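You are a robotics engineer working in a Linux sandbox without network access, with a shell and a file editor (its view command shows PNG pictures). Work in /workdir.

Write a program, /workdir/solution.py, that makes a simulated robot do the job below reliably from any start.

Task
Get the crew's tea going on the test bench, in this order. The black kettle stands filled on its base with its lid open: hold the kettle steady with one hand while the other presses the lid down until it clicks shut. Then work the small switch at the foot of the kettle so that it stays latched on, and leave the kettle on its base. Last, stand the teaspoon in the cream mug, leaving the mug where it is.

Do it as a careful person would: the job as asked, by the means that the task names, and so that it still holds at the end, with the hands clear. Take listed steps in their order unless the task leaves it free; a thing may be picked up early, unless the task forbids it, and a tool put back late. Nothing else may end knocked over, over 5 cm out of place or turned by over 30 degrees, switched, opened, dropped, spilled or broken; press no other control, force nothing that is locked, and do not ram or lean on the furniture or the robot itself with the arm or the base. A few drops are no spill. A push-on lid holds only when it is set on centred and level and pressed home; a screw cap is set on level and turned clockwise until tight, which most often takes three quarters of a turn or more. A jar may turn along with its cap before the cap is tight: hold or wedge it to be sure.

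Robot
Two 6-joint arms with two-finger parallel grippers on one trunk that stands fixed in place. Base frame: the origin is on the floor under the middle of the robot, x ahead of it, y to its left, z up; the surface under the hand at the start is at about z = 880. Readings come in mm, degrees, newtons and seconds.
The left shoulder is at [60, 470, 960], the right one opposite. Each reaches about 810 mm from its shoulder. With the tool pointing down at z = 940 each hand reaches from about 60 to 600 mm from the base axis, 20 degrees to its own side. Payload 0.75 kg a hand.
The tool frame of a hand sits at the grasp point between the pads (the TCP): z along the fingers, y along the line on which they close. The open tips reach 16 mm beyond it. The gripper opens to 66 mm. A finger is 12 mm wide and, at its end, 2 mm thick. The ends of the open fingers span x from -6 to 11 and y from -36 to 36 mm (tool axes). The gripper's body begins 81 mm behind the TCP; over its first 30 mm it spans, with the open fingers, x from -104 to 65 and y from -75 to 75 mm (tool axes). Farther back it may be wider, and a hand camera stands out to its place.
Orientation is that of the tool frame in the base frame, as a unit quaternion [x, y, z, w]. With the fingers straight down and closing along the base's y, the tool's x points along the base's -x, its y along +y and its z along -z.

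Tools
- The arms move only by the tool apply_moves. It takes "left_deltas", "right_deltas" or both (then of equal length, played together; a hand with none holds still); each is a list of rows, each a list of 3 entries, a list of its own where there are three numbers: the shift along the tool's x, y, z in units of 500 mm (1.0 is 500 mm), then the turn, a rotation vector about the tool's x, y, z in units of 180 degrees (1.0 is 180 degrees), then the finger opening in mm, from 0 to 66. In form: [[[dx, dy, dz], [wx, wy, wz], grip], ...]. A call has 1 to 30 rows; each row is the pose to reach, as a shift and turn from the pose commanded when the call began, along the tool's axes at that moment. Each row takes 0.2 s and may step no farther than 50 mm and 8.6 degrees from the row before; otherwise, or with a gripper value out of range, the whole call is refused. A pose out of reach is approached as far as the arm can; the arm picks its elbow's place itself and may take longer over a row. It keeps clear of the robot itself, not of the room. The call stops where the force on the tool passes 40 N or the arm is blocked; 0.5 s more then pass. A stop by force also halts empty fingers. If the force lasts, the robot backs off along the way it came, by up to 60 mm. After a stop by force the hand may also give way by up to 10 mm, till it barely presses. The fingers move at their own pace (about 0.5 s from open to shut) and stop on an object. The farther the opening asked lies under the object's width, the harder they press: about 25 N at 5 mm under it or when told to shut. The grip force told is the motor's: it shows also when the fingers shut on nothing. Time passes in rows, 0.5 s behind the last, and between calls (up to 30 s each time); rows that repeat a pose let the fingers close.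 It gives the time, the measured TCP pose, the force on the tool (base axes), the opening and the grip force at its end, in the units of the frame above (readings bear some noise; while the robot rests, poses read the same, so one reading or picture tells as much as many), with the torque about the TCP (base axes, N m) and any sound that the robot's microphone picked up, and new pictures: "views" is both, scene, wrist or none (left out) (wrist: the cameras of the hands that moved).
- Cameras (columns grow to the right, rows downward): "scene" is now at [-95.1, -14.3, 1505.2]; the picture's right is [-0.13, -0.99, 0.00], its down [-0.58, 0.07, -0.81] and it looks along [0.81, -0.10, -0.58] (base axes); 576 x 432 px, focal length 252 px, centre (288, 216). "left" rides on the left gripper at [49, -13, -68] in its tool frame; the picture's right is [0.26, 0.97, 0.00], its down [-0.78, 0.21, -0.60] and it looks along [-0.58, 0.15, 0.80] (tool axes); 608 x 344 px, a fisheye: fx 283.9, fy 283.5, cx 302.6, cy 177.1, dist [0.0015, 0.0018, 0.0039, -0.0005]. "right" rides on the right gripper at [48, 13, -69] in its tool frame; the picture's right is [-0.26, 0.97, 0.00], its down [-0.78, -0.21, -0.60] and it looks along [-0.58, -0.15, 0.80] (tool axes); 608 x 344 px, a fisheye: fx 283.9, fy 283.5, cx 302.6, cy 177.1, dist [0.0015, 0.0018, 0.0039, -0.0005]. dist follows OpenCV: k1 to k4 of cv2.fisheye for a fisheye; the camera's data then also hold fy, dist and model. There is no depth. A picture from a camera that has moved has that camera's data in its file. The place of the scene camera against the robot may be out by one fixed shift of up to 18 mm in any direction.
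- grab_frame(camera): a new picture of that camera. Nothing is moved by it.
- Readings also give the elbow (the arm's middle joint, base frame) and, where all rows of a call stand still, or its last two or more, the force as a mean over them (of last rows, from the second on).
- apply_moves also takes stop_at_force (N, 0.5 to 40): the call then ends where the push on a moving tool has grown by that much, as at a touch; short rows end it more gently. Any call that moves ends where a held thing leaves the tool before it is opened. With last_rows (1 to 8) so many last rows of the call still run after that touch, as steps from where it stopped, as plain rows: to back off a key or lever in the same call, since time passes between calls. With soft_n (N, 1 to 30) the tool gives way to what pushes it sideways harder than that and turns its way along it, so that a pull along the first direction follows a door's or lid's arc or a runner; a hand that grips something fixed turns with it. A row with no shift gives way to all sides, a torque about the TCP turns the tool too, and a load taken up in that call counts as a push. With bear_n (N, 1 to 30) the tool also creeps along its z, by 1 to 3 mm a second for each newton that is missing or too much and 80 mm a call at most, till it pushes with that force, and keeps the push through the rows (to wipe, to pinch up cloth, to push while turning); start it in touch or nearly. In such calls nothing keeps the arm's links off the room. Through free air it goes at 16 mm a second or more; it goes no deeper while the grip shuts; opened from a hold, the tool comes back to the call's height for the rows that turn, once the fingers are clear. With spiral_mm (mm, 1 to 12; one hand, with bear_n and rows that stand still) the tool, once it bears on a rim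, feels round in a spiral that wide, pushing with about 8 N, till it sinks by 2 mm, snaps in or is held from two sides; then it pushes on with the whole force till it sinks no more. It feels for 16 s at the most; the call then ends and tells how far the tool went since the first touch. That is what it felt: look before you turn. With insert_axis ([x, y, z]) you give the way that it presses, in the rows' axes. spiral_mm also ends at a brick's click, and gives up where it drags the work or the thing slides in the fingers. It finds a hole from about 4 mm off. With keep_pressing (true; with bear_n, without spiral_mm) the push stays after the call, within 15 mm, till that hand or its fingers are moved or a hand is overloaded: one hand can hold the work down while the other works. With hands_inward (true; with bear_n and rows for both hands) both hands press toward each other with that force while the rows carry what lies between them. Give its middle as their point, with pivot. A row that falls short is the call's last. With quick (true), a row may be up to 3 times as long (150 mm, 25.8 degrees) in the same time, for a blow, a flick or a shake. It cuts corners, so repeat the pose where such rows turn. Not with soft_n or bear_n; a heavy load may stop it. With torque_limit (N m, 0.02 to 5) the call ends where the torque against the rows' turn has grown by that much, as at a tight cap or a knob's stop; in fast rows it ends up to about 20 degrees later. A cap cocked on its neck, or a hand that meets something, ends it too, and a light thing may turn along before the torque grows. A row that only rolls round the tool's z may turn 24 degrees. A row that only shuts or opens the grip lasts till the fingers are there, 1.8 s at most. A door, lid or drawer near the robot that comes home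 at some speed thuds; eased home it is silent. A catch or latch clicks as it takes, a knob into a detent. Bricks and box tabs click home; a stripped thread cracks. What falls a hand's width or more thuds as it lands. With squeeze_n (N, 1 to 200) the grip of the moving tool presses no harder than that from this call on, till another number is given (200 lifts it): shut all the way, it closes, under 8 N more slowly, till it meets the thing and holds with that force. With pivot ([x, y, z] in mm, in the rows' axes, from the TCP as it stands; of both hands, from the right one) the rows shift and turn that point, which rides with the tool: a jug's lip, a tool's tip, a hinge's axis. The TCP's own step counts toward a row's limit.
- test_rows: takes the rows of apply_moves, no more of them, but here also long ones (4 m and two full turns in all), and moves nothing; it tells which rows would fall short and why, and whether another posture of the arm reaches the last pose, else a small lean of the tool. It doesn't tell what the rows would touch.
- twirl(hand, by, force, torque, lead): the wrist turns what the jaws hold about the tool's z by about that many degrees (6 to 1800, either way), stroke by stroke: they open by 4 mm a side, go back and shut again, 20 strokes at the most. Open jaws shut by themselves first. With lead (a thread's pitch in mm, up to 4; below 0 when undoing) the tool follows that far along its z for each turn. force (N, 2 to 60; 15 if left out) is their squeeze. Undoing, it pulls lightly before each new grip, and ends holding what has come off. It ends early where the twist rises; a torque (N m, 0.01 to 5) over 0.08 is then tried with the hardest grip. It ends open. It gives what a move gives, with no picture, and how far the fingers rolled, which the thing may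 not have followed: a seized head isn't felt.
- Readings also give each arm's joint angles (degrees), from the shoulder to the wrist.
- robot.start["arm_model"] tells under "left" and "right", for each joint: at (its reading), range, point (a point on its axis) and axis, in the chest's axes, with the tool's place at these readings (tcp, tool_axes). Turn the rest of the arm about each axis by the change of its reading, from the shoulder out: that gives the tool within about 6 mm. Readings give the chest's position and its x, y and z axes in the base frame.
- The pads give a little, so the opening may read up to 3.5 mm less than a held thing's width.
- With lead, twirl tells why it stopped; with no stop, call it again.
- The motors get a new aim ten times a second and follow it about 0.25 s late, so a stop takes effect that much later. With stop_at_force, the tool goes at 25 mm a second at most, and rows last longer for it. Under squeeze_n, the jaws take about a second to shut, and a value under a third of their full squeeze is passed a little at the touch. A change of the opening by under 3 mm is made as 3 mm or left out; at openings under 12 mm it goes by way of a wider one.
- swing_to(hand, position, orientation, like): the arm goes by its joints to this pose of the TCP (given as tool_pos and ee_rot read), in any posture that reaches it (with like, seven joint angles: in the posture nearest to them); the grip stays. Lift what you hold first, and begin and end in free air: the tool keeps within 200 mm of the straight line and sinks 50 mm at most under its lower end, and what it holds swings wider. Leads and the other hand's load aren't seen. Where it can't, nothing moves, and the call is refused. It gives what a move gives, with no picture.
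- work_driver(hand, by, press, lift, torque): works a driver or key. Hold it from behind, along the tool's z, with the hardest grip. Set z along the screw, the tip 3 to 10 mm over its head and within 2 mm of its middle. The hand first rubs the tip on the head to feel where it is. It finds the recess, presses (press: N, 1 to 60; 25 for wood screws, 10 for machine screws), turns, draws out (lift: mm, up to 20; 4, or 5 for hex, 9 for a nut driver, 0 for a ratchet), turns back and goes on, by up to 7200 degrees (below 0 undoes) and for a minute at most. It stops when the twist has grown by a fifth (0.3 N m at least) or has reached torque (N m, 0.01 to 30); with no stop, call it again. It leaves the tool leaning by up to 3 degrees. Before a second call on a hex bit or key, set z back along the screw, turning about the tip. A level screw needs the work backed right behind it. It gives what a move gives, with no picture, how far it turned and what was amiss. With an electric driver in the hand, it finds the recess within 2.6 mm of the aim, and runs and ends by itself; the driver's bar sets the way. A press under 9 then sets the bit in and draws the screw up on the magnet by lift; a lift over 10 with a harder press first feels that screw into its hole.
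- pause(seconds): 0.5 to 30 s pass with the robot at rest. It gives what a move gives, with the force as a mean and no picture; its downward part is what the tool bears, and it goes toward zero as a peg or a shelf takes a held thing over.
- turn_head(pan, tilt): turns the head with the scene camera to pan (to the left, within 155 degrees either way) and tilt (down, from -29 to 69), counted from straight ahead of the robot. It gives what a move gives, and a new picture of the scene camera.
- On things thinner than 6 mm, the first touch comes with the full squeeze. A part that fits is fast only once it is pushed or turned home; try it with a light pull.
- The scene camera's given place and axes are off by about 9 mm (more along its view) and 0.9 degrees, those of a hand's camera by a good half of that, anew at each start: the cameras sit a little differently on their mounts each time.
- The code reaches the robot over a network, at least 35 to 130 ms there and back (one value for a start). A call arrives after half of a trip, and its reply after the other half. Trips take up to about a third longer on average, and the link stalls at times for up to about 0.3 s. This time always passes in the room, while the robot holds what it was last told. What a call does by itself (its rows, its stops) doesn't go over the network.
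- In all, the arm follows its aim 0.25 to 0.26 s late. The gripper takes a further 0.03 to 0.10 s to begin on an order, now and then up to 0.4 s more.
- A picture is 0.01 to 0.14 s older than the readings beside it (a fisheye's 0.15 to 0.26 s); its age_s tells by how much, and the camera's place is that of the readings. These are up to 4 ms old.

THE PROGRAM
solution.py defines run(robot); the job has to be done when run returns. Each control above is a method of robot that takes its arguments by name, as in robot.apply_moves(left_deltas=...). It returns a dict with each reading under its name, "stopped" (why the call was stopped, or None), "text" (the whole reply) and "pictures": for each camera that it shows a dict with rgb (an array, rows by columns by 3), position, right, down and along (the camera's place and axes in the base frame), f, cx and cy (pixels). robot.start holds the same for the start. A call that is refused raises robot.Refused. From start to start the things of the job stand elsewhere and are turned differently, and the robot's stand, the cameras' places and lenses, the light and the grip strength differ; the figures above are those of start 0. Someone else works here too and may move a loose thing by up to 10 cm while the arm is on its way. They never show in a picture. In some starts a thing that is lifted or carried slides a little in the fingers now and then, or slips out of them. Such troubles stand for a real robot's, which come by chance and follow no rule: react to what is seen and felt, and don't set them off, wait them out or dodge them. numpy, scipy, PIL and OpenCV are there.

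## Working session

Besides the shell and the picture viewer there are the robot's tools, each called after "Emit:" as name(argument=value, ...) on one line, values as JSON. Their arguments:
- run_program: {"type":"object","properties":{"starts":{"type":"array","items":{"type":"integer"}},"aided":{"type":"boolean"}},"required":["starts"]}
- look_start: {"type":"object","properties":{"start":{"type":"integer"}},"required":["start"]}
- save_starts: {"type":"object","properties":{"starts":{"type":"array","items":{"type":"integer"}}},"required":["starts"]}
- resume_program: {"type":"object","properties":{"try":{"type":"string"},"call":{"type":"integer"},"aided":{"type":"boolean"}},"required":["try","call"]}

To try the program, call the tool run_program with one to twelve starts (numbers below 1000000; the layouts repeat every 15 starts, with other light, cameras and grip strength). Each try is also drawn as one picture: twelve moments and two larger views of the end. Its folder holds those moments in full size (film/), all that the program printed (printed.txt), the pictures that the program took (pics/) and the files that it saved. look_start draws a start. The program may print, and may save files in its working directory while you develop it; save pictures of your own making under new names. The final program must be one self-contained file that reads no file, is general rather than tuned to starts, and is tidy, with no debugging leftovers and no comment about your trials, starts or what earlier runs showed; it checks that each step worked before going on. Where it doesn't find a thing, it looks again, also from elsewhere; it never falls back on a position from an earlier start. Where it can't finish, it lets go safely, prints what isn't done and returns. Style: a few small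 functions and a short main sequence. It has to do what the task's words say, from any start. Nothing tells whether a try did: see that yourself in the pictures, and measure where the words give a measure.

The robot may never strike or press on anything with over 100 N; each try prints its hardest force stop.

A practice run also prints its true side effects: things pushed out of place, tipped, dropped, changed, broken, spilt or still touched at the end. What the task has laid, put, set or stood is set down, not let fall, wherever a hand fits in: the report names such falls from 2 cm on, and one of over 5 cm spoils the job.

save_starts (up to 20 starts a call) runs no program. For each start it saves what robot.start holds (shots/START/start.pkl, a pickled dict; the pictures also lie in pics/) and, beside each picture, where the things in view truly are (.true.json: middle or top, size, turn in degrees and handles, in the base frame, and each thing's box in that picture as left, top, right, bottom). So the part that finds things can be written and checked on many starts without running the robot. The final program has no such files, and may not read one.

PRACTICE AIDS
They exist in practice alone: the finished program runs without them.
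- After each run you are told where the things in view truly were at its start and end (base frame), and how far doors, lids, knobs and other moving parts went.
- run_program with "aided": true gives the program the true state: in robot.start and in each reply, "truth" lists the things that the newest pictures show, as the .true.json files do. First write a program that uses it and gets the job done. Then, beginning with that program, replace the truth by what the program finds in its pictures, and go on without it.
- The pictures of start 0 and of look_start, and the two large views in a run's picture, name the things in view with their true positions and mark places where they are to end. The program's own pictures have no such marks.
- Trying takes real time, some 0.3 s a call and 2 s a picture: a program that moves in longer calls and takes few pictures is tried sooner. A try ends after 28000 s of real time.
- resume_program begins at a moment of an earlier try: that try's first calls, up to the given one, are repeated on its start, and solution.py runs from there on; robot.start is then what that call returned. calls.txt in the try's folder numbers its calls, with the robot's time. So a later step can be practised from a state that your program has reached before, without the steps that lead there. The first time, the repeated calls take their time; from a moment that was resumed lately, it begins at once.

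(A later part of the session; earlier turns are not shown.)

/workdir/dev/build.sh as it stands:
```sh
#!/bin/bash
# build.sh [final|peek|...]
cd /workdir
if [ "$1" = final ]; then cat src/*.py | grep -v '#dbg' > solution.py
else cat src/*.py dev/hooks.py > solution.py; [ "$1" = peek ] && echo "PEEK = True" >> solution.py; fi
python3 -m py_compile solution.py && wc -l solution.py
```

View /workdir/runs/046_start155/film.png

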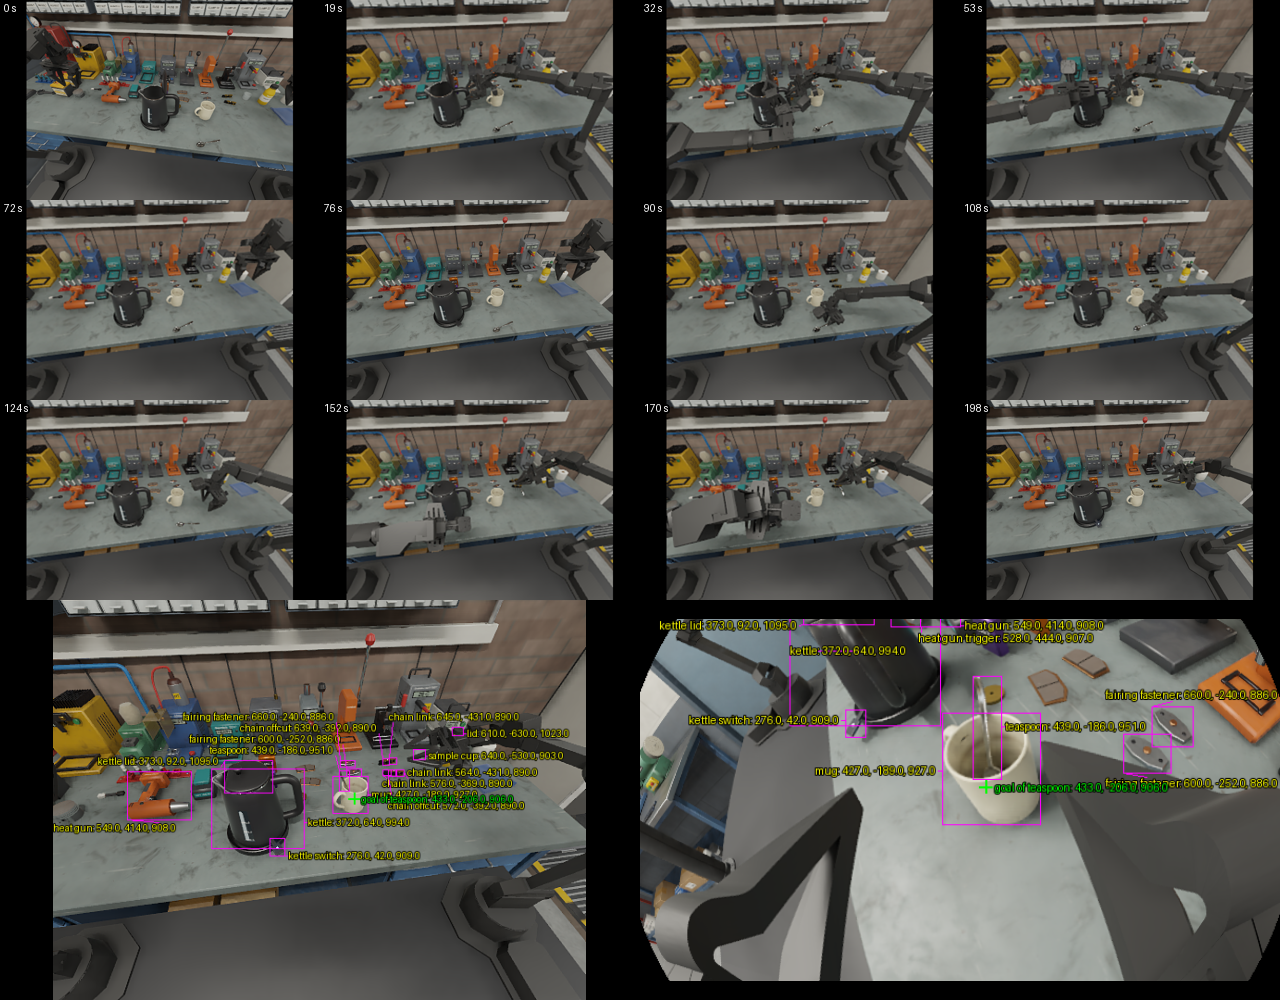

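Emit:
run_program(starts=[158,159,160,161,162,163,164])

```text
start 158: the program ran to its end; ended at 156 s after 81 calls; force stops 0; side effects: none; picture: runs/047_start158/film.png
truly, at the start (base frame, mm): kettle middle [420.0, 19.0, 994.0], turned -90.0 degrees; kettle lid middle [421.0, -3.0, 1152.0], turned to 81.7 degrees (shut 0.0, open 82.0); kettle switch middle [323.0, -5.0, 918.0], turned to 0.0 degrees (shut 0.0, open 14.0); teaspoon middle [317.0, -212.0, 887.0], turned -111.0 degrees; mug middle [469.0, -226.0, 927.0], turned -159.0 degrees; heat gun middle [599.0, 364.0, 908.0], turned -90.0 degrees; piston middle [560.0, 650.0, 902.0], turned -90.0 degrees; chain link middle [614.0, -481.0, 890.0], turned to 0.0 degrees (shut -50.0, open 50.0); chain link middle [617.0, -465.0, 890.0], turned to -0.0 degrees (shut -50.0, open 50.0); chain offcut middle [622.0, -442.0, 890.0], turned -101.0 degrees; chain link middle [626.0, -419.0, 890.0], turned to -0.0 degrees (shut -50.0, open 50.0); fairing fastener middle [590.0, -314.0, 886.0], turned -62.0 degrees; lid middle [660.0, -680.0, 1023.0], turned -90.0 degrees; sleeved sensor adaptor middle [645.0, 565.0, 886.0], turned -86.0 degrees
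truly, at the end (base frame, mm): kettle middle [421.0, 15.0, 994.0], turned -91.0 degrees; kettle lid middle [422.0, 43.0, 1095.0], turned to -0.0 degrees (shut 0.0, open 82.0); kettle switch middle [325.0, -7.0, 909.0], turned to 14.0 degrees (shut 0.0, open 14.0); teaspoon middle [487.0, -196.0, 952.0], turned -96.0 degrees; mug middle [473.0, -227.0, 927.0], turned -158.0 degrees; fairing fastener middle [590.0, -314.0, 886.0], turned -62.0 degrees; chain link middle [626.0, -419.0, 890.0], turned to -0.0 degrees (shut -50.0, open 50.0); chain offcut middle [622.0, -442.0, 890.0], turned -101.0 degrees; chain link middle [614.0, -481.0, 890.0], turned to 0.0 degrees (shut -50.0, open 50.0); fairing fastener middle [650.0, -302.0, 886.0], turned -76.0 degrees; chain offcut middle [689.0, -442.0, 890.0], turned -81.0 degrees; fairing fastener middle [710.0, -290.0, 886.0], turned -90.0 degrees; chain link middle [695.0, -481.0, 890.0], turned to -0.0 degrees (shut -50.0, open 50.0); used brake pad middle [621.0, -130.0, 883.0], turned -102.0 degrees; sample cup middle [690.0, -580.0, 903.0], turned -90.0 degrees; heat gun trigger middle [578.0, 394.0, 907.0], slid to -0.0 (shut 0.0, open 4.0)
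truly, parts that move: kettle lid turns from 0 (shut) to 82 (open) degrees: 81.7 at the start, -0 to 82 on the way, -0 at the end; kettle switch turns from 0 (shut) to 14 (open) degrees: 0 at the start, 0 to 14 on the way, 14 at the end; chain link turns from -50 (shut) to 50 (open) degrees: 0 at the start, 0 to 0 on the way, 0 at the end; chain link turns from -50 (shut) to 50 (open) degrees: -0 at the start, -0 to -0 on the way, -0 at the end; chain link turns from -50 (shut) to 50 (open) degrees: -0 at the start, -0 to -0 on the way, -0 at the end; chain link turns from -50 (shut) to 50 (open) degrees: -0 at the start, -0 to -0 on the way, -0 at the end; heat gun trigger slides from 0 (shut) to 4 (open) mm: -0 at the start, -0 to -0 on the way, -0 at the end; gauge power switch turns from 0 (shut) to 90 (open) degrees: 0 at the start, 0 to 0 on the way, 0 at the end
The lid is shut, the kettle was switched on and the spoon stands in the mug.

start 159: the program ran to its end; ended at 155 s after 82 calls; force stops 0; side effects: none; picture: runs/047_start159/film.png
truly, at the start (base frame, mm): kettle middle [370.0, 119.0, 994.0], turned -90.0 degrees; kettle lid middle [371.0, 97.0, 1152.0], turned to 81.7 degrees (shut 0.0, open 82.0); kettle switch middle [273.0, 95.0, 918.0], turned to 0.0 degrees (shut 0.0, open 14.0); teaspoon middle [244.0, -134.0, 887.0], turned 86.0 degrees; mug middle [387.0, -189.0, 927.0], turned -28.0 degrees; heat gun trigger middle [528.0, 494.0, 907.0], slid to -0.0 (shut 0.0, open 4.0); heat gun middle [549.0, 464.0, 908.0], turned -90.0 degrees; lid middle [610.0, -580.0, 1023.0], turned -90.0 degrees; chain link middle [564.0, -381.0, 890.0], turned to 0.0 degrees (shut -50.0, open 50.0); brake fluid bottle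 middle [610.0, -580.0, 954.0], turned -90.0 degrees; tool battery pack middle [580.0, 340.0, 911.0], turned -86.0 degrees; chain offcut middle [572.0, -342.0, 890.0], turned -101.0 degrees; workshop rag middle [500.0, -690.0, 883.0], its own corners [[420.0, -629.0, 881.0], [420.0, -635.0, 883.0], [423.0, -635.0, 884.0], [427.0, -630.0, 886.0]], 27% lying open; kettle base middle [370.0, 150.0, 891.0], turned -90.0 degrees; sample cup middle [640.0, -480.0, 903.0], turned -90.0 degrees; piston middle [510.0, 750.0, 902.0], turned -90.0 degrees
truly, at the end (base frame, mm): kettle middle [370.0, 118.0, 994.0], turned -90.0 degrees; kettle lid middle [370.0, 146.0, 1095.0], turned to -0.0 degrees (shut 0.0, open 82.0); kettle switch middle [274.0, 94.0, 909.0], turned to 14.0 degrees (shut 0.0, open 14.0); teaspoon middle [377.0, -163.0, 949.0], turned -101.0 degrees; mug middle [387.0, -189.0, 927.0], turned -28.0 degrees; chain link middle [567.0, -365.0, 890.0], turned to -0.0 degrees (shut -50.0, open 50.0); fairing fastener middle [540.0, -214.0, 886.0], turned -62.0 degrees; chain link middle [564.0, -381.0, 890.0], turned to 0.0 degrees (shut -50.0, open 50.0); chain offcut middle [572.0, -342.0, 890.0], turned -101.0 degrees; chain link middle [576.0, -319.0, 890.0], turned to -0.0 degrees (shut -50.0, open 50.0); heat gun trigger middle [528.0, 494.0, 907.0], slid to -0.0 (shut 0.0, open 4.0); heat gun middle [549.0, 464.0, 908.0], turned -90.0 degrees; fairing fastener middle [600.0, -202.0, 886.0], turned -76.0 degrees; chain offcut middle [639.0, -342.0, 890.0], turned -81.0 degrees; lid middle [610.0, -580.0, 1023.0], turned -90.0 degrees; tool battery pack middle [580.0, 340.0, 911.0], turned -86.0 degrees
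truly, parts that move: kettle lid turns from 0 (shut) to 82 (open) degrees: 81.7 at the start, -0 to 82 on the way, -0 at the end; kettle switch turns from 0 (shut) to 14 (open) degrees: 0 at the start, 0 to 14 on the way, 14 at the end; heat gun trigger slides from 0 (shut) to 4 (open) mm: -0 at the start, -0 to -0 on the way, -0 at the end; chain link turns from -50 (shut) to 50 (open) degrees: 0 at the start, 0 to 0 on the way, -0 at the end; chain link turns from -50 (shut) to 50 (open) degrees: 0 at the start, 0 to 0 on the way, 0 at the end; chain link turns from -50 (shut) to 50 (open) degrees: -0 at the start, -0 to -0 on the way, -0 at the end; chain link turns from -50 (shut) to 50 (open) degrees: -0 at the start, -0 to -0 on the way, -0 at the end; chain link turns from -50 (shut) to 50 (open) degrees: 0 at the start, 0 to 0 on the way, 0 at the end
The lid is shut, the kettle was switched on and the spoon stands in the mug.

start 160: the program ran to its end; ended at 145 s after 76 calls; force stops 0; side effects: none; picture: runs/047_start160/film.png
truly, at the start (base frame, mm): kettle middle [370.0, 69.0, 994.0], turned -90.0 degrees; kettle lid middle [371.0, 47.0, 1152.0], turned to 81.7 degrees (shut 0.0, open 82.0); kettle switch middle [273.0, 45.0, 918.0], turned to 0.0 degrees (shut 0.0, open 14.0); teaspoon middle [309.0, -88.0, 887.0], turned 1.0 degrees; mug middle [391.0, -272.0, 927.0], turned -77.0 degrees; heat gun trigger middle [528.0, 444.0, 907.0], slid to -0.0 (shut 0.0, open 4.0); heat gun middle [549.0, 414.0, 908.0], turned -90.0 degrees; lid middle [610.0, -630.0, 1023.0], turned -90.0 degrees; chain link middle [564.0, -431.0, 890.0], turned to 0.0 degrees (shut -50.0, open 50.0); chain link middle [567.0, -415.0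, 890.0], turned to -0.0 degrees (shut -50.0, open 50.0); chain offcut middle [572.0, -392.0, 890.0], turned -101.0 degrees; chain link middle [576.0, -369.0, 890.0], turned to -0.0 degrees (shut -50.0, open 50.0); piston middle [510.0, 700.0, 902.0], turned -90.0 degrees; brake fluid bottle middle [610.0, -630.0, 954.0], turned -90.0 degrees; fairing fastener middle [540.0, -264.0, 886.0], turned -62.0 degrees; tool battery pack middle [580.0, 290.0, 911.0], turned -86.0 degrees
truly, at the end (base frame, mm): kettle middle [375.0, 70.0, 994.0], turned -91.0 degrees; kettle lid middle [376.0, 98.0, 1095.0], turned to -0.0 degrees (shut 0.0, open 82.0); kettle switch middle [279.0, 49.0, 909.0], turned to 14.0 degrees (shut 0.0, open 14.0); teaspoon middle [403.0, -237.0, 952.0], turned -111.0 degrees; mug middle [391.0, -272.0, 927.0], turned -77.0 degrees; heat gun trigger middle [528.0, 444.0, 907.0], slid to -0.0 (shut 0.0, open 4.0); chain link middle [567.0, -415.0, 890.0], turned to -0.0 degrees (shut -50.0, open 50.0); chain offcut middle [572.0, -392.0, 890.0], turned -101.0 degrees; chain link middle [564.0, -431.0, 890.0], turned to 0.0 degrees (shut -50.0, open 50.0); chain link middle [576.0, -369.0, 890.0], turned to -0.0 degrees (shut -50.0, open 50.0); fairing fastener middle [540.0, -264.0, 886.0], turned -62.0 degrees; heat gun middle [549.0, 414.0, 908.0], turned -90.0 degrees; fairing fastener middle [600.0, -252.0, 886.0], turned -76.0 degrees; chain link middle [635.0, -369.0, 890.0], turned to 0.0 degrees (shut -50.0, open 50.0); lid middle [610.0, -630.0, 1023.0], turned -90.0 degrees; chain offcut middle [639.0, -392.0, 890.0], turned -81.0 degrees
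truly, parts that move: kettle lid turns from 0 (shut) to 82 (open) degrees: 81.7 at the start, -0 to 82 on the way, -0 at the end; kettle switch turns from 0 (shut) to 14 (open) degrees: 0 at the start, 0 to 14 on the way, 14 at the end; heat gun trigger slides from 0 (shut) to 4 (open) mm: -0 at the start, -0 to -0 on the way, -0 at the end; chain link turns from -50 (shut) to 50 (open) degrees: 0 at the start, 0 to 0 on the way, 0 at the end; chain link turns from -50 (shut) to 50 (open) degrees: -0 at the start, -0 to -0 on the way, -0 at the end; chain link turns from -50 (shut) to 50 (open) degrees: -0 at the start, -0 to -0 on the way, -0 at the end; chain link turns from -50 (shut) to 50 (open) degrees: -0 at the start, -0 to -0 on the way, -0 at the end; chain link turns from -50 (shut) to 50 (open) degrees: 0 at the start, 0 to 0 on the way, 0 at the end
The lid is shut, the kettle was switched on and the spoon stands in the mug.

start 161: the program ran to its end; ended at 151 s after 82 calls; force stops 0; side effects: none; picture: runs/047_start161/film.png
truly, at the start (base frame, mm): kettle middle [470.0, 69.0, 994.0], turned -90.0 degrees; kettle lid middle [471.0, 47.0, 1152.0], turned to 81.7 degrees (shut 0.0, open 82.0); kettle switch middle [373.0, 45.0, 918.0], turned to 0.0 degrees (shut 0.0, open 14.0); teaspoon middle [360.0, -71.0, 887.0], turned 2.0 degrees; mug middle [500.0, -240.0, 927.0], turned -44.0 degrees; heat gun middle [649.0, 414.0, 908.0], turned -90.0 degrees
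truly, at the end (base frame, mm): kettle middle [469.0, 66.0, 994.0], turned -91.0 degrees; kettle lid middle [470.0, 94.0, 1095.0], turned to -0.0 degrees (shut 0.0, open 82.0); kettle switch middle [373.0, 45.0, 909.0], turned to 14.0 degrees (shut 0.0, open 14.0); teaspoon middle [495.0, -214.0, 948.0], turned -114.0 degrees; mug middle [500.0, -240.0, 927.0], turned -44.0 degrees; chain link middle [667.0, -415.0, 890.0], turned to -0.0 degrees (shut -50.0, open 50.0); chain link middle [664.0, -431.0, 890.0], turned to 0.0 degrees (shut -50.0, open 50.0); fairing fastener middle [700.0, -252.0, 886.0], turned -76.0 degrees; sample cup middle [740.0, -530.0, 903.0], turned -90.0 degrees; fairing fastener middle [760.0, -240.0, 886.0], turned -90.0 degrees; brake fluid bottle middle [710.0, -630.0, 954.0], turned -90.0 degrees; heat gun trigger middle [628.0, 444.0, 907.0], slid to -0.0 (shut 0.0, open 4.0); heat gun middle [649.0, 414.0, 908.0], turned -90.0 degrees; ride height shim middle [595.0, -40.0, 883.0], turned -90.0 degrees; used brake pad middle [671.0, -80.0, 883.0], turned -102.0 degrees
truly, parts that move: kettle lid turns from 0 (shut) to 82 (open) degrees: 81.7 at the start, -0 to 82 on the way, -0 at the end; kettle switch turns from 0 (shut) to 14 (open) degrees: 0 at the start, 0 to 14 on the way, 14 at the end; chain link turns from -50 (shut) to 50 (open) degrees: -0 at the start, -0 to -0 on the way, -0 at the end; chain link turns from -50 (shut) to 50 (open) degrees: -0 at the start, -0 to -0 on the way, -0 at the end; heat gun trigger slides from 0 (shut) to 4 (open) mm: -0 at the start, -0 to -0 on the way, -0 at the end; chain link turns from -50 (shut) to 50 (open) degrees: -0 at the start, -0 to -0 on the way, -0 at the end; gauge ram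 slides from 0 (shut) to 35 (open) mm: -0 at the start, -0 to -0 on the way, -0 at the end; download button slides from 0 (shut) to 4 (open) mm: -0 at the start, -0 to -0 on the way, -0 at the end
The lid is shut, the kettle was switched on and the spoon stands in the mug.

start 162: the program ran to its end; ended at 151 s after 80 calls; force stops 0; side effects: none; picture: runs/047_start162/film.png
truly, at the start (base frame, mm): kettle middle [370.0, 19.0, 994.0], turned -90.0 degrees; kettle lid middle [371.0, -3.0, 1152.0], turned to 81.7 degrees (shut 0.0, open 82.0); kettle switch middle [273.0, -5.0, 918.0], turned to 0.0 degrees (shut 0.0, open 14.0); teaspoon middle [274.0, -247.0, 887.0], turned -62.0 degrees; mug middle [481.0, -160.0, 927.0], turned 179.0 degrees; heat gun trigger middle [528.0, 394.0, 907.0], slid to -0.0 (shut 0.0, open 4.0); heat gun middle [549.0, 364.0, 908.0], turned -90.0 degrees; chain link middle [564.0, -481.0, 890.0], turned to 0.0 degrees (shut -50.0, open 50.0); piston middle [510.0, 650.0, 902.0], turned -90.0 degrees; chain link middle [567.0, -465.0, 890.0], turned to -0.0 degrees (shut -50.0, open 50.0); chain offcut middle [572.0, -442.0, 890.0], turned -101.0 degrees; chain link middle [576.0, -419.0, 890.0], turned to -0.0 degrees (shut -50.0, open 50.0); lid middle [610.0, -680.0, 1023.0], turned -90.0 degrees; fairing fastener middle [540.0, -314.0, 886.0], turned -62.0 degrees; sleeved sensor adaptor middle [595.0, 565.0, 886.0], turned -86.0 degrees; brake fluid bottle middle [610.0, -680.0, 954.0], turned -90.0 degrees
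truly, at the end (base frame, mm): kettle middle [374.0, 21.0, 994.0], turned -91.0 degrees; kettle lid middle [375.0, 49.0, 1095.0], turned to -0.0 degrees (shut 0.0, open 82.0); kettle switch middle [278.0, 0.0, 909.0], turned to 14.0 degrees (shut 0.0, open 14.0); teaspoon middle [501.0, -137.0, 952.0], turned -96.0 degrees; mug middle [481.0, -160.0, 927.0], turned 179.0 degrees; fairing fastener middle [540.0, -314.0, 886.0], turned -62.0 degrees; fairing fastener middle [600.0, -302.0, 886.0], turned -76.0 degrees; chain link middle [576.0, -419.0, 890.0], turned to -0.0 degrees (shut -50.0, open 50.0); chain offcut middle [572.0, -442.0, 890.0], turned -101.0 degrees; chain link middle [567.0, -465.0, 890.0], turned to -0.0 degrees (shut -50.0, open 50.0); fairing fastener middle [660.0, -290.0, 886.0], turned -90.0 degrees; used brake pad middle [571.0, -130.0, 883.0], turned -102.0 degrees; chain link middle [564.0, -481.0, 890.0], turned to 0.0 degrees (shut -50.0, open 50.0); chain offcut middle [639.0, -442.0, 890.0], turned -81.0 degrees; brake pad middle [651.0, -120.0, 884.0], turned -85.0 degrees; gauge power switch middle [768.0, -160.0, 1012.0], turned to 0.0 degrees (shut 0.0, open 90.0)
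truly, parts that move: kettle lid turns from 0 (shut) to 82 (open) degrees: 81.7 at the start, -0 to 82 on the way, -0 at the end; kettle switch turns from 0 (shut) to 14 (open) degrees: 0 at the start, 0 to 14 on the way, 14 at the end; heat gun trigger slides from 0 (shut) to 4 (open) mm: -0 at the start, -0 to -0 on the way, -0 at the end; chain link turns from -50 (shut) to 50 (open) degrees: 0 at the start, 0 to 0 on the way, 0 at the end; chain link turns from -50 (shut) to 50 (open) degrees: -0 at the start, -0 to -0 on the way, -0 at the end; chain link turns from -50 (shut) to 50 (open) degrees: -0 at the start, -0 to -0 on the way, -0 at the end; chain link turns from -50 (shut) to 50 (open) degrees: 0 at the start, 0 to 0 on the way, 0 at the end; gauge power switch turns from 0 (shut) to 90 (open) degrees: 0 at the start, 0 to 0 on the way, 0 at the end
The lid is shut, the kettle was switched on and the spoon stands in the mug.

start 163: the program ran to its end; ended at 193 s after 107 calls; force stops 0; side effects: none; picture: runs/047_start163/film.png
truly, at the start (base frame, mm): kettle middle [370.0, 69.0, 994.0], turned -90.0 degrees; kettle lid middle [371.0, 47.0, 1152.0], turned to 81.7 degrees (shut 0.0, open 82.0); kettle switch middle [273.0, 45.0, 918.0], turned to 0.0 degrees (shut 0.0, open 14.0); teaspoon middle [284.0, -153.0, 887.0], turned -73.0 degrees; mug middle [448.0, -145.0, 927.0], turned -92.0 degrees; heat gun trigger middle [528.0, 444.0, 907.0], slid to -0.0 (shut 0.0, open 4.0); heat gun middle [549.0, 414.0, 908.0], turned -90.0 degrees; lid middle [610.0, -630.0, 1023.0], turned -90.0 degrees; chain link middle [564.0, -431.0, 890.0], turned to 0.0 degrees (shut -50.0, open 50.0); chain link middle [567.0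, -415.0, 890.0], turned to -0.0 degrees (shut -50.0, open 50.0); chain offcut middle [572.0, -392.0, 890.0], turned -101.0 degrees; chain link middle [576.0, -369.0, 890.0], turned to -0.0 degrees (shut -50.0, open 50.0); piston middle [510.0, 700.0, 902.0], turned -90.0 degrees; brake fluid bottle middle [610.0, -630.0, 954.0], turned -90.0 degrees; tool battery pack middle [580.0, 290.0, 911.0], turned -86.0 degrees; fairing fastener middle [540.0, -264.0, 886.0], turned -62.0 degrees
truly, at the end (base frame, mm): kettle middle [366.0, 67.0, 994.0], turned -90.0 degrees; kettle lid middle [367.0, 95.0, 1095.0], turned to -0.0 degrees (shut 0.0, open 82.0); kettle switch middle [271.0, 43.0, 909.0], turned to 14.0 degrees (shut 0.0, open 14.0); teaspoon middle [447.0, -107.0, 950.0], turned -94.0 degrees; mug middle [448.0, -145.0, 927.0], turned -92.0 degrees; fairing fastener middle [540.0, -264.0, 886.0], turned -62.0 degrees; fairing fastener middle [600.0, -252.0, 886.0], turned -76.0 degrees; chain link middle [564.0, -431.0, 890.0], turned to 0.0 degrees (shut -50.0, open 50.0); ride height shim middle [495.0, -40.0, 883.0], turned -90.0 degrees; chain link middle [635.0, -369.0, 890.0], turned to 0.0 degrees (shut -50.0, open 50.0); used brake pad middle [571.0, -80.0, 883.0], turned -102.0 degrees; fairing fastener middle [660.0, -240.0, 886.0], turned -90.0 degrees; chain offcut middle [639.0, -392.0, 890.0], turned -81.0 degrees; heat gun trigger middle [528.0, 444.0, 907.0], slid to -0.0 (shut 0.0, open 4.0); heat gun middle [549.0, 414.0, 908.0], turned -90.0 degrees; brake pad middle [651.0, -70.0, 884.0], turned -85.0 degrees
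truly, parts that move: kettle lid turns from 0 (shut) to 82 (open) degrees: 81.7 at the start, -0 to 81.8 on the way, -0 at the end; kettle switch turns from 0 (shut) to 14 (open) degrees: 0 at the start, 0 to 14 on the way, 14 at the end; heat gun trigger slides from 0 (shut) to 4 (open) mm: -0 at the start, -0 to -0 on the way, -0 at the end; chain link turns from -50 (shut) to 50 (open) degrees: 0 at the start, 0 to 0 on the way, 0 at the end; chain link turns from -50 (shut) to 50 (open) degrees: -0 at the start, -0 to -0 on the way, -0 at the end; chain link turns from -50 (shut) to 50 (open) degrees: -0 at the start, -0 to -0 on the way, -0 at the end; chain link turns from -50 (shut) to 50 (open) degrees: -0 at the start, -0 to -0 on the way, 0 at the end; chain link turns from -50 (shut) to 50 (open) degrees: 0 at the start, 0 to 0 on the way, 0 at the end
the right hand was stopped: stopped in row 12 (right hand): the held thing left the tool; the commanded pose is now the measured one
the hand's camera does not show the spoon
The lid is shut, the kettle was switched on and the spoon stands in the mug.

start 164: the program ran to its end; ended at 151 s after 81 calls; force stops 0; side effects: none; picture: runs/047_start164/film.png
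truly, at the start (base frame, mm): kettle middle [370.0, 69.0, 994.0], turned -90.0 degrees; kettle lid middle [371.0, 47.0, 1152.0], turned to 81.7 degrees (shut 0.0, open 82.0); kettle switch middle [273.0, 45.0, 918.0], turned to 0.0 degrees (shut 0.0, open 14.0); teaspoon middle [386.0, -124.0, 887.0], turned 92.0 degrees; mug middle [365.0, -278.0, 927.0], turned 69.0 degrees; heat gun trigger middle [528.0, 444.0, 907.0], slid to -0.0 (shut 0.0, open 4.0); heat gun middle [549.0, 414.0, 908.0], turned -90.0 degrees; lid middle [610.0, -630.0, 1023.0], turned -90.0 degrees; chain link middle [564.0, -431.0, 890.0], turned to 0.0 degrees (shut -50.0, open 50.0); chain link middle [567.0, -415.0, 890.0], turned to -0.0 degrees (shut -50.0, open 50.0); chain offcut middle [572.0, -392.0, 890.0], turned -101.0 degrees; chain link middle [576.0, -369.0, 890.0], turned to -0.0 degrees (shut -50.0, open 50.0); piston middle [510.0, 700.0, 902.0], turned -90.0 degrees; brake fluid bottle middle [610.0, -630.0, 954.0], turned -90.0 degrees; tool battery pack middle [580.0, 290.0, 911.0], turned -86.0 degrees; fairing fastener middle [540.0, -264.0, 886.0], turned -62.0 degrees
truly, at the end (base frame, mm): kettle middle [374.0, 68.0, 994.0], turned -91.0 degrees; kettle lid middle [375.0, 96.0, 1095.0], turned to -0.0 degrees (shut 0.0, open 82.0); kettle switch middle [278.0, 47.0, 909.0], turned to 14.0 degrees (shut 0.0, open 14.0); teaspoon middle [369.0, -278.0, 950.0], turned -121.0 degrees; mug middle [365.0, -278.0, 927.0], turned 69.0 degrees; chain link middle [564.0, -431.0, 890.0], turned to 0.0 degrees (shut -50.0, open 50.0); chain link middle [567.0, -415.0, 890.0], turned to -0.0 degrees (shut -50.0, open 50.0); chain offcut middle [572.0, -392.0, 890.0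], turned -101.0 degrees; chain link middle [576.0, -369.0, 890.0], turned to -0.0 degrees (shut -50.0, open 50.0); heat gun middle [549.0, 414.0, 908.0], turned -90.0 degrees; lid middle [610.0, -630.0, 1023.0], turned -90.0 degrees; fairing fastener middle [540.0, -264.0, 886.0], turned -62.0 degrees; brake fluid bottle middle [610.0, -630.0, 954.0], turned -90.0 degrees; chain offcut middle [639.0, -392.0, 890.0], turned -81.0 degrees; chain link middle [642.0, -415.0, 890.0], turned to 0.0 degrees (shut -50.0, open 50.0); chain link middle [635.0, -369.0, 890.0], turned to 0.0 degrees (shut -50.0, open 50.0)
truly, parts that move: kettle lid turns from 0 (shut) to 82 (open) degrees: 81.7 at the start, -0 to 82 on the way, -0 at the end; kettle switch turns from 0 (shut) to 14 (open) degrees: 0 at the start, 0 to 14 on the way, 14 at the end; heat gun trigger slides from 0 (shut) to 4 (open) mm: -0 at the start, -0 to -0 on the way, -0 at the end; chain link turns from -50 (shut) to 50 (open) degrees: 0 at the start, 0 to 0 on the way, 0 at the end; chain link turns from -50 (shut) to 50 (open) degrees: -0 at the start, -0 to -0 on the way, -0 at the end; chain link turns from -50 (shut) to 50 (open) degrees: -0 at the start, -0 to -0 on the way, -0 at the end; chain link turns from -50 (shut) to 50 (open) degrees: -0 at the start, -0 to -0 on the way, -0 at the end; chain link turns from -50 (shut) to 50 (open) degrees: 0 at the start, 0 to 0 on the way, 0 at the end
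The lid is shut, the kettle was switched on and the spoon stands in the mug.
```

View /workdir/runs/047_start163/film.png

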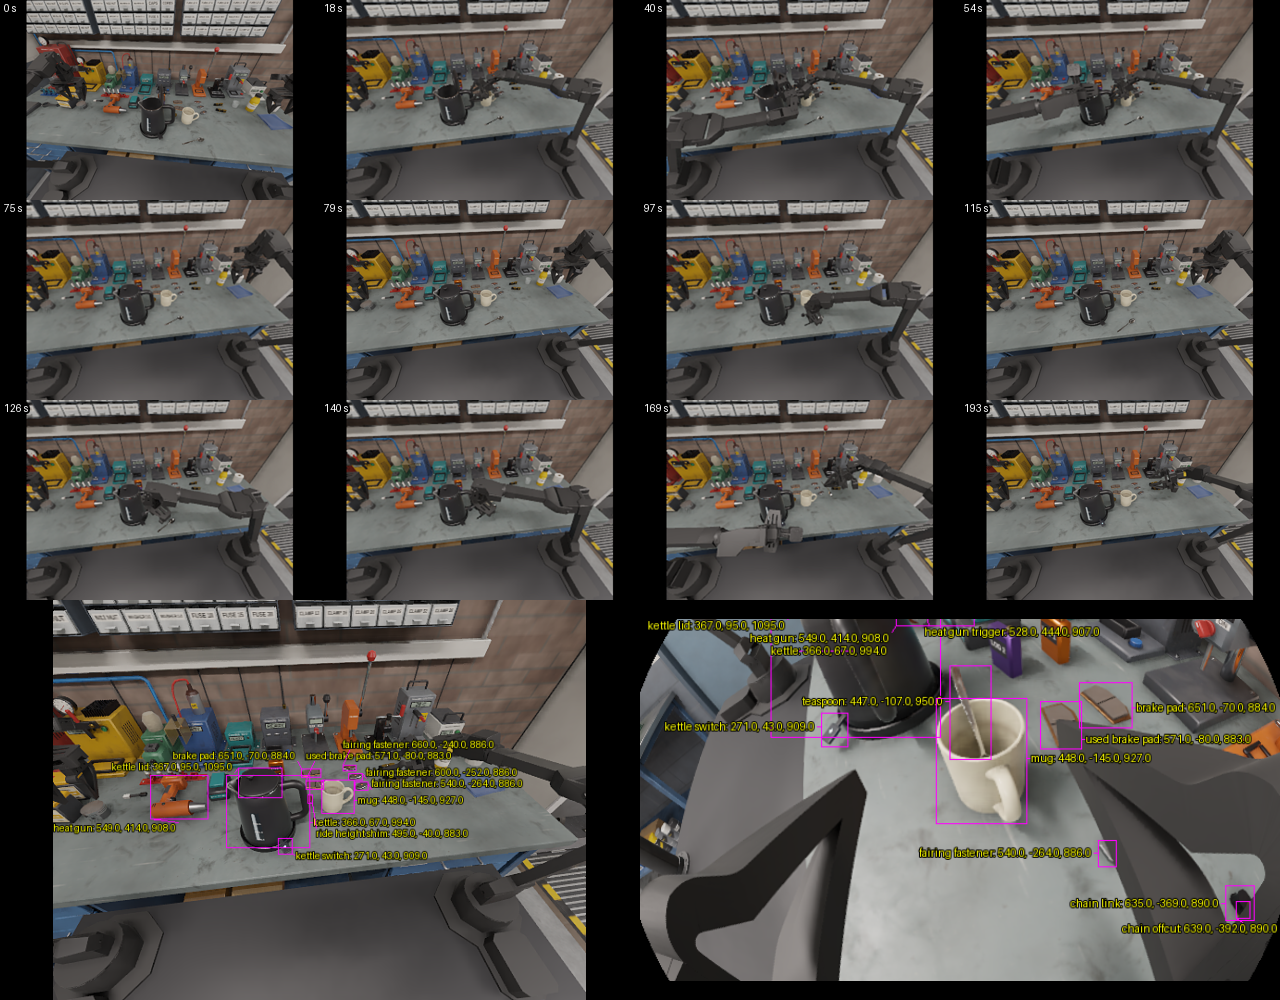

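```bash
cd /workdir; cat dev/fault.py; cut -c1-150 runs/047_start163/calls.txt | sed -n 40,80p; ls runs/047_start163/pics
```

```text
_search = Survey.search
_done = set()
def search(self, name):
    pose = _search(self, name)
    if name in _done or "kettle" in name: return pose
    _done.add(name)
    rng = np.random.default_rng(int(abs(self.robot.start["pictures"]["scene"]["position"][0]) * 1000) + len(name))
    a = rng.uniform(0, 6.28); d = 90 * np.array([np.cos(a), np.sin(a)])
    note("FAULT", name, d)
    return shift(*d) @ pose
Survey.search = search
40 79.5 s turn_head
41 86.6 s apply_moves
42 86.7 s grab_frame
43 88.8 s apply_moves
44 88.8 s grab_frame
45 90.6 s apply_moves
46 90.7 s grab_frame
47 92.1 s apply_moves
48 93.2 s apply_moves
49 94.4 s apply_moves
50 95.6 s apply_moves
51 96.5 s apply_moves
52 97.5 s apply_moves
53 100.8 s apply_moves
54 101.8 s apply_moves
55 102.7 s apply_moves
56 105.9 s apply_moves
57 105.9 s grab_frame
58 108.5 s apply_moves
59 113.8 s apply_moves
60 114.9 s turn_head
61 116.5 s turn_head
62 117.8 s turn_head
63 125.7 s apply_moves
64 125.7 s grab_frame
65 128.2 s apply_moves
66 128.2 s grab_frame
67 130.0 s apply_moves
68 130.0 s grab_frame
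69 131.8 s apply_moves
70 133.0 s apply_moves
71 133.9 s apply_moves
72 135.1 s apply_moves
73 136.0 s apply_moves
74 137.0 s apply_moves
75 140.2 s apply_moves
76 144.9 s apply_moves
77 144.9 s grab_frame
78 150.6 s apply_moves
79 150.7 s grab_frame
80 153.8 s apply_moves
000_left.json
000_left.png
000_right.json
000_right.png
000_scene.json
000_scene.png
001_scene.json
001_scene.png
005_right.json
005_right.png
007_right.json
007_right.png
017_left.json
017_left.png
020_left.json
020_left.png
022_left.json
022_left.png
048_scene.json
048_scene.png
049_scene.json
049_scene.png
050_scene.json
050_scene.png
053_right.json
053_right.png
055_right.json
055_right.png
057_right.json
057_right.png
071_right.json
071_right.png
075_scene.json
075_scene.png
076_scene.json
076_scene.png
077_scene.json
077_scene.png
080_right.json
080_right.png
082_right.json
082_right.png
084_right.json
084_right.png
095_right.json
095_right.png
098_left.json
098_left.png
100_left.json
100_left.png
101_left.json
101_left.png
112_left.json
112_left.png
119_right.json
119_right.png
121_right.json
121_right.png
123_right.json
123_right.png
129_right.json
129_right.png
```

```bash
cd /workdir; dev/build.sh; cat dev/fault.py >> solution.py; python3 -m py_compile solution.py && echo ok
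```

```text
1086 solution.py
ok
```

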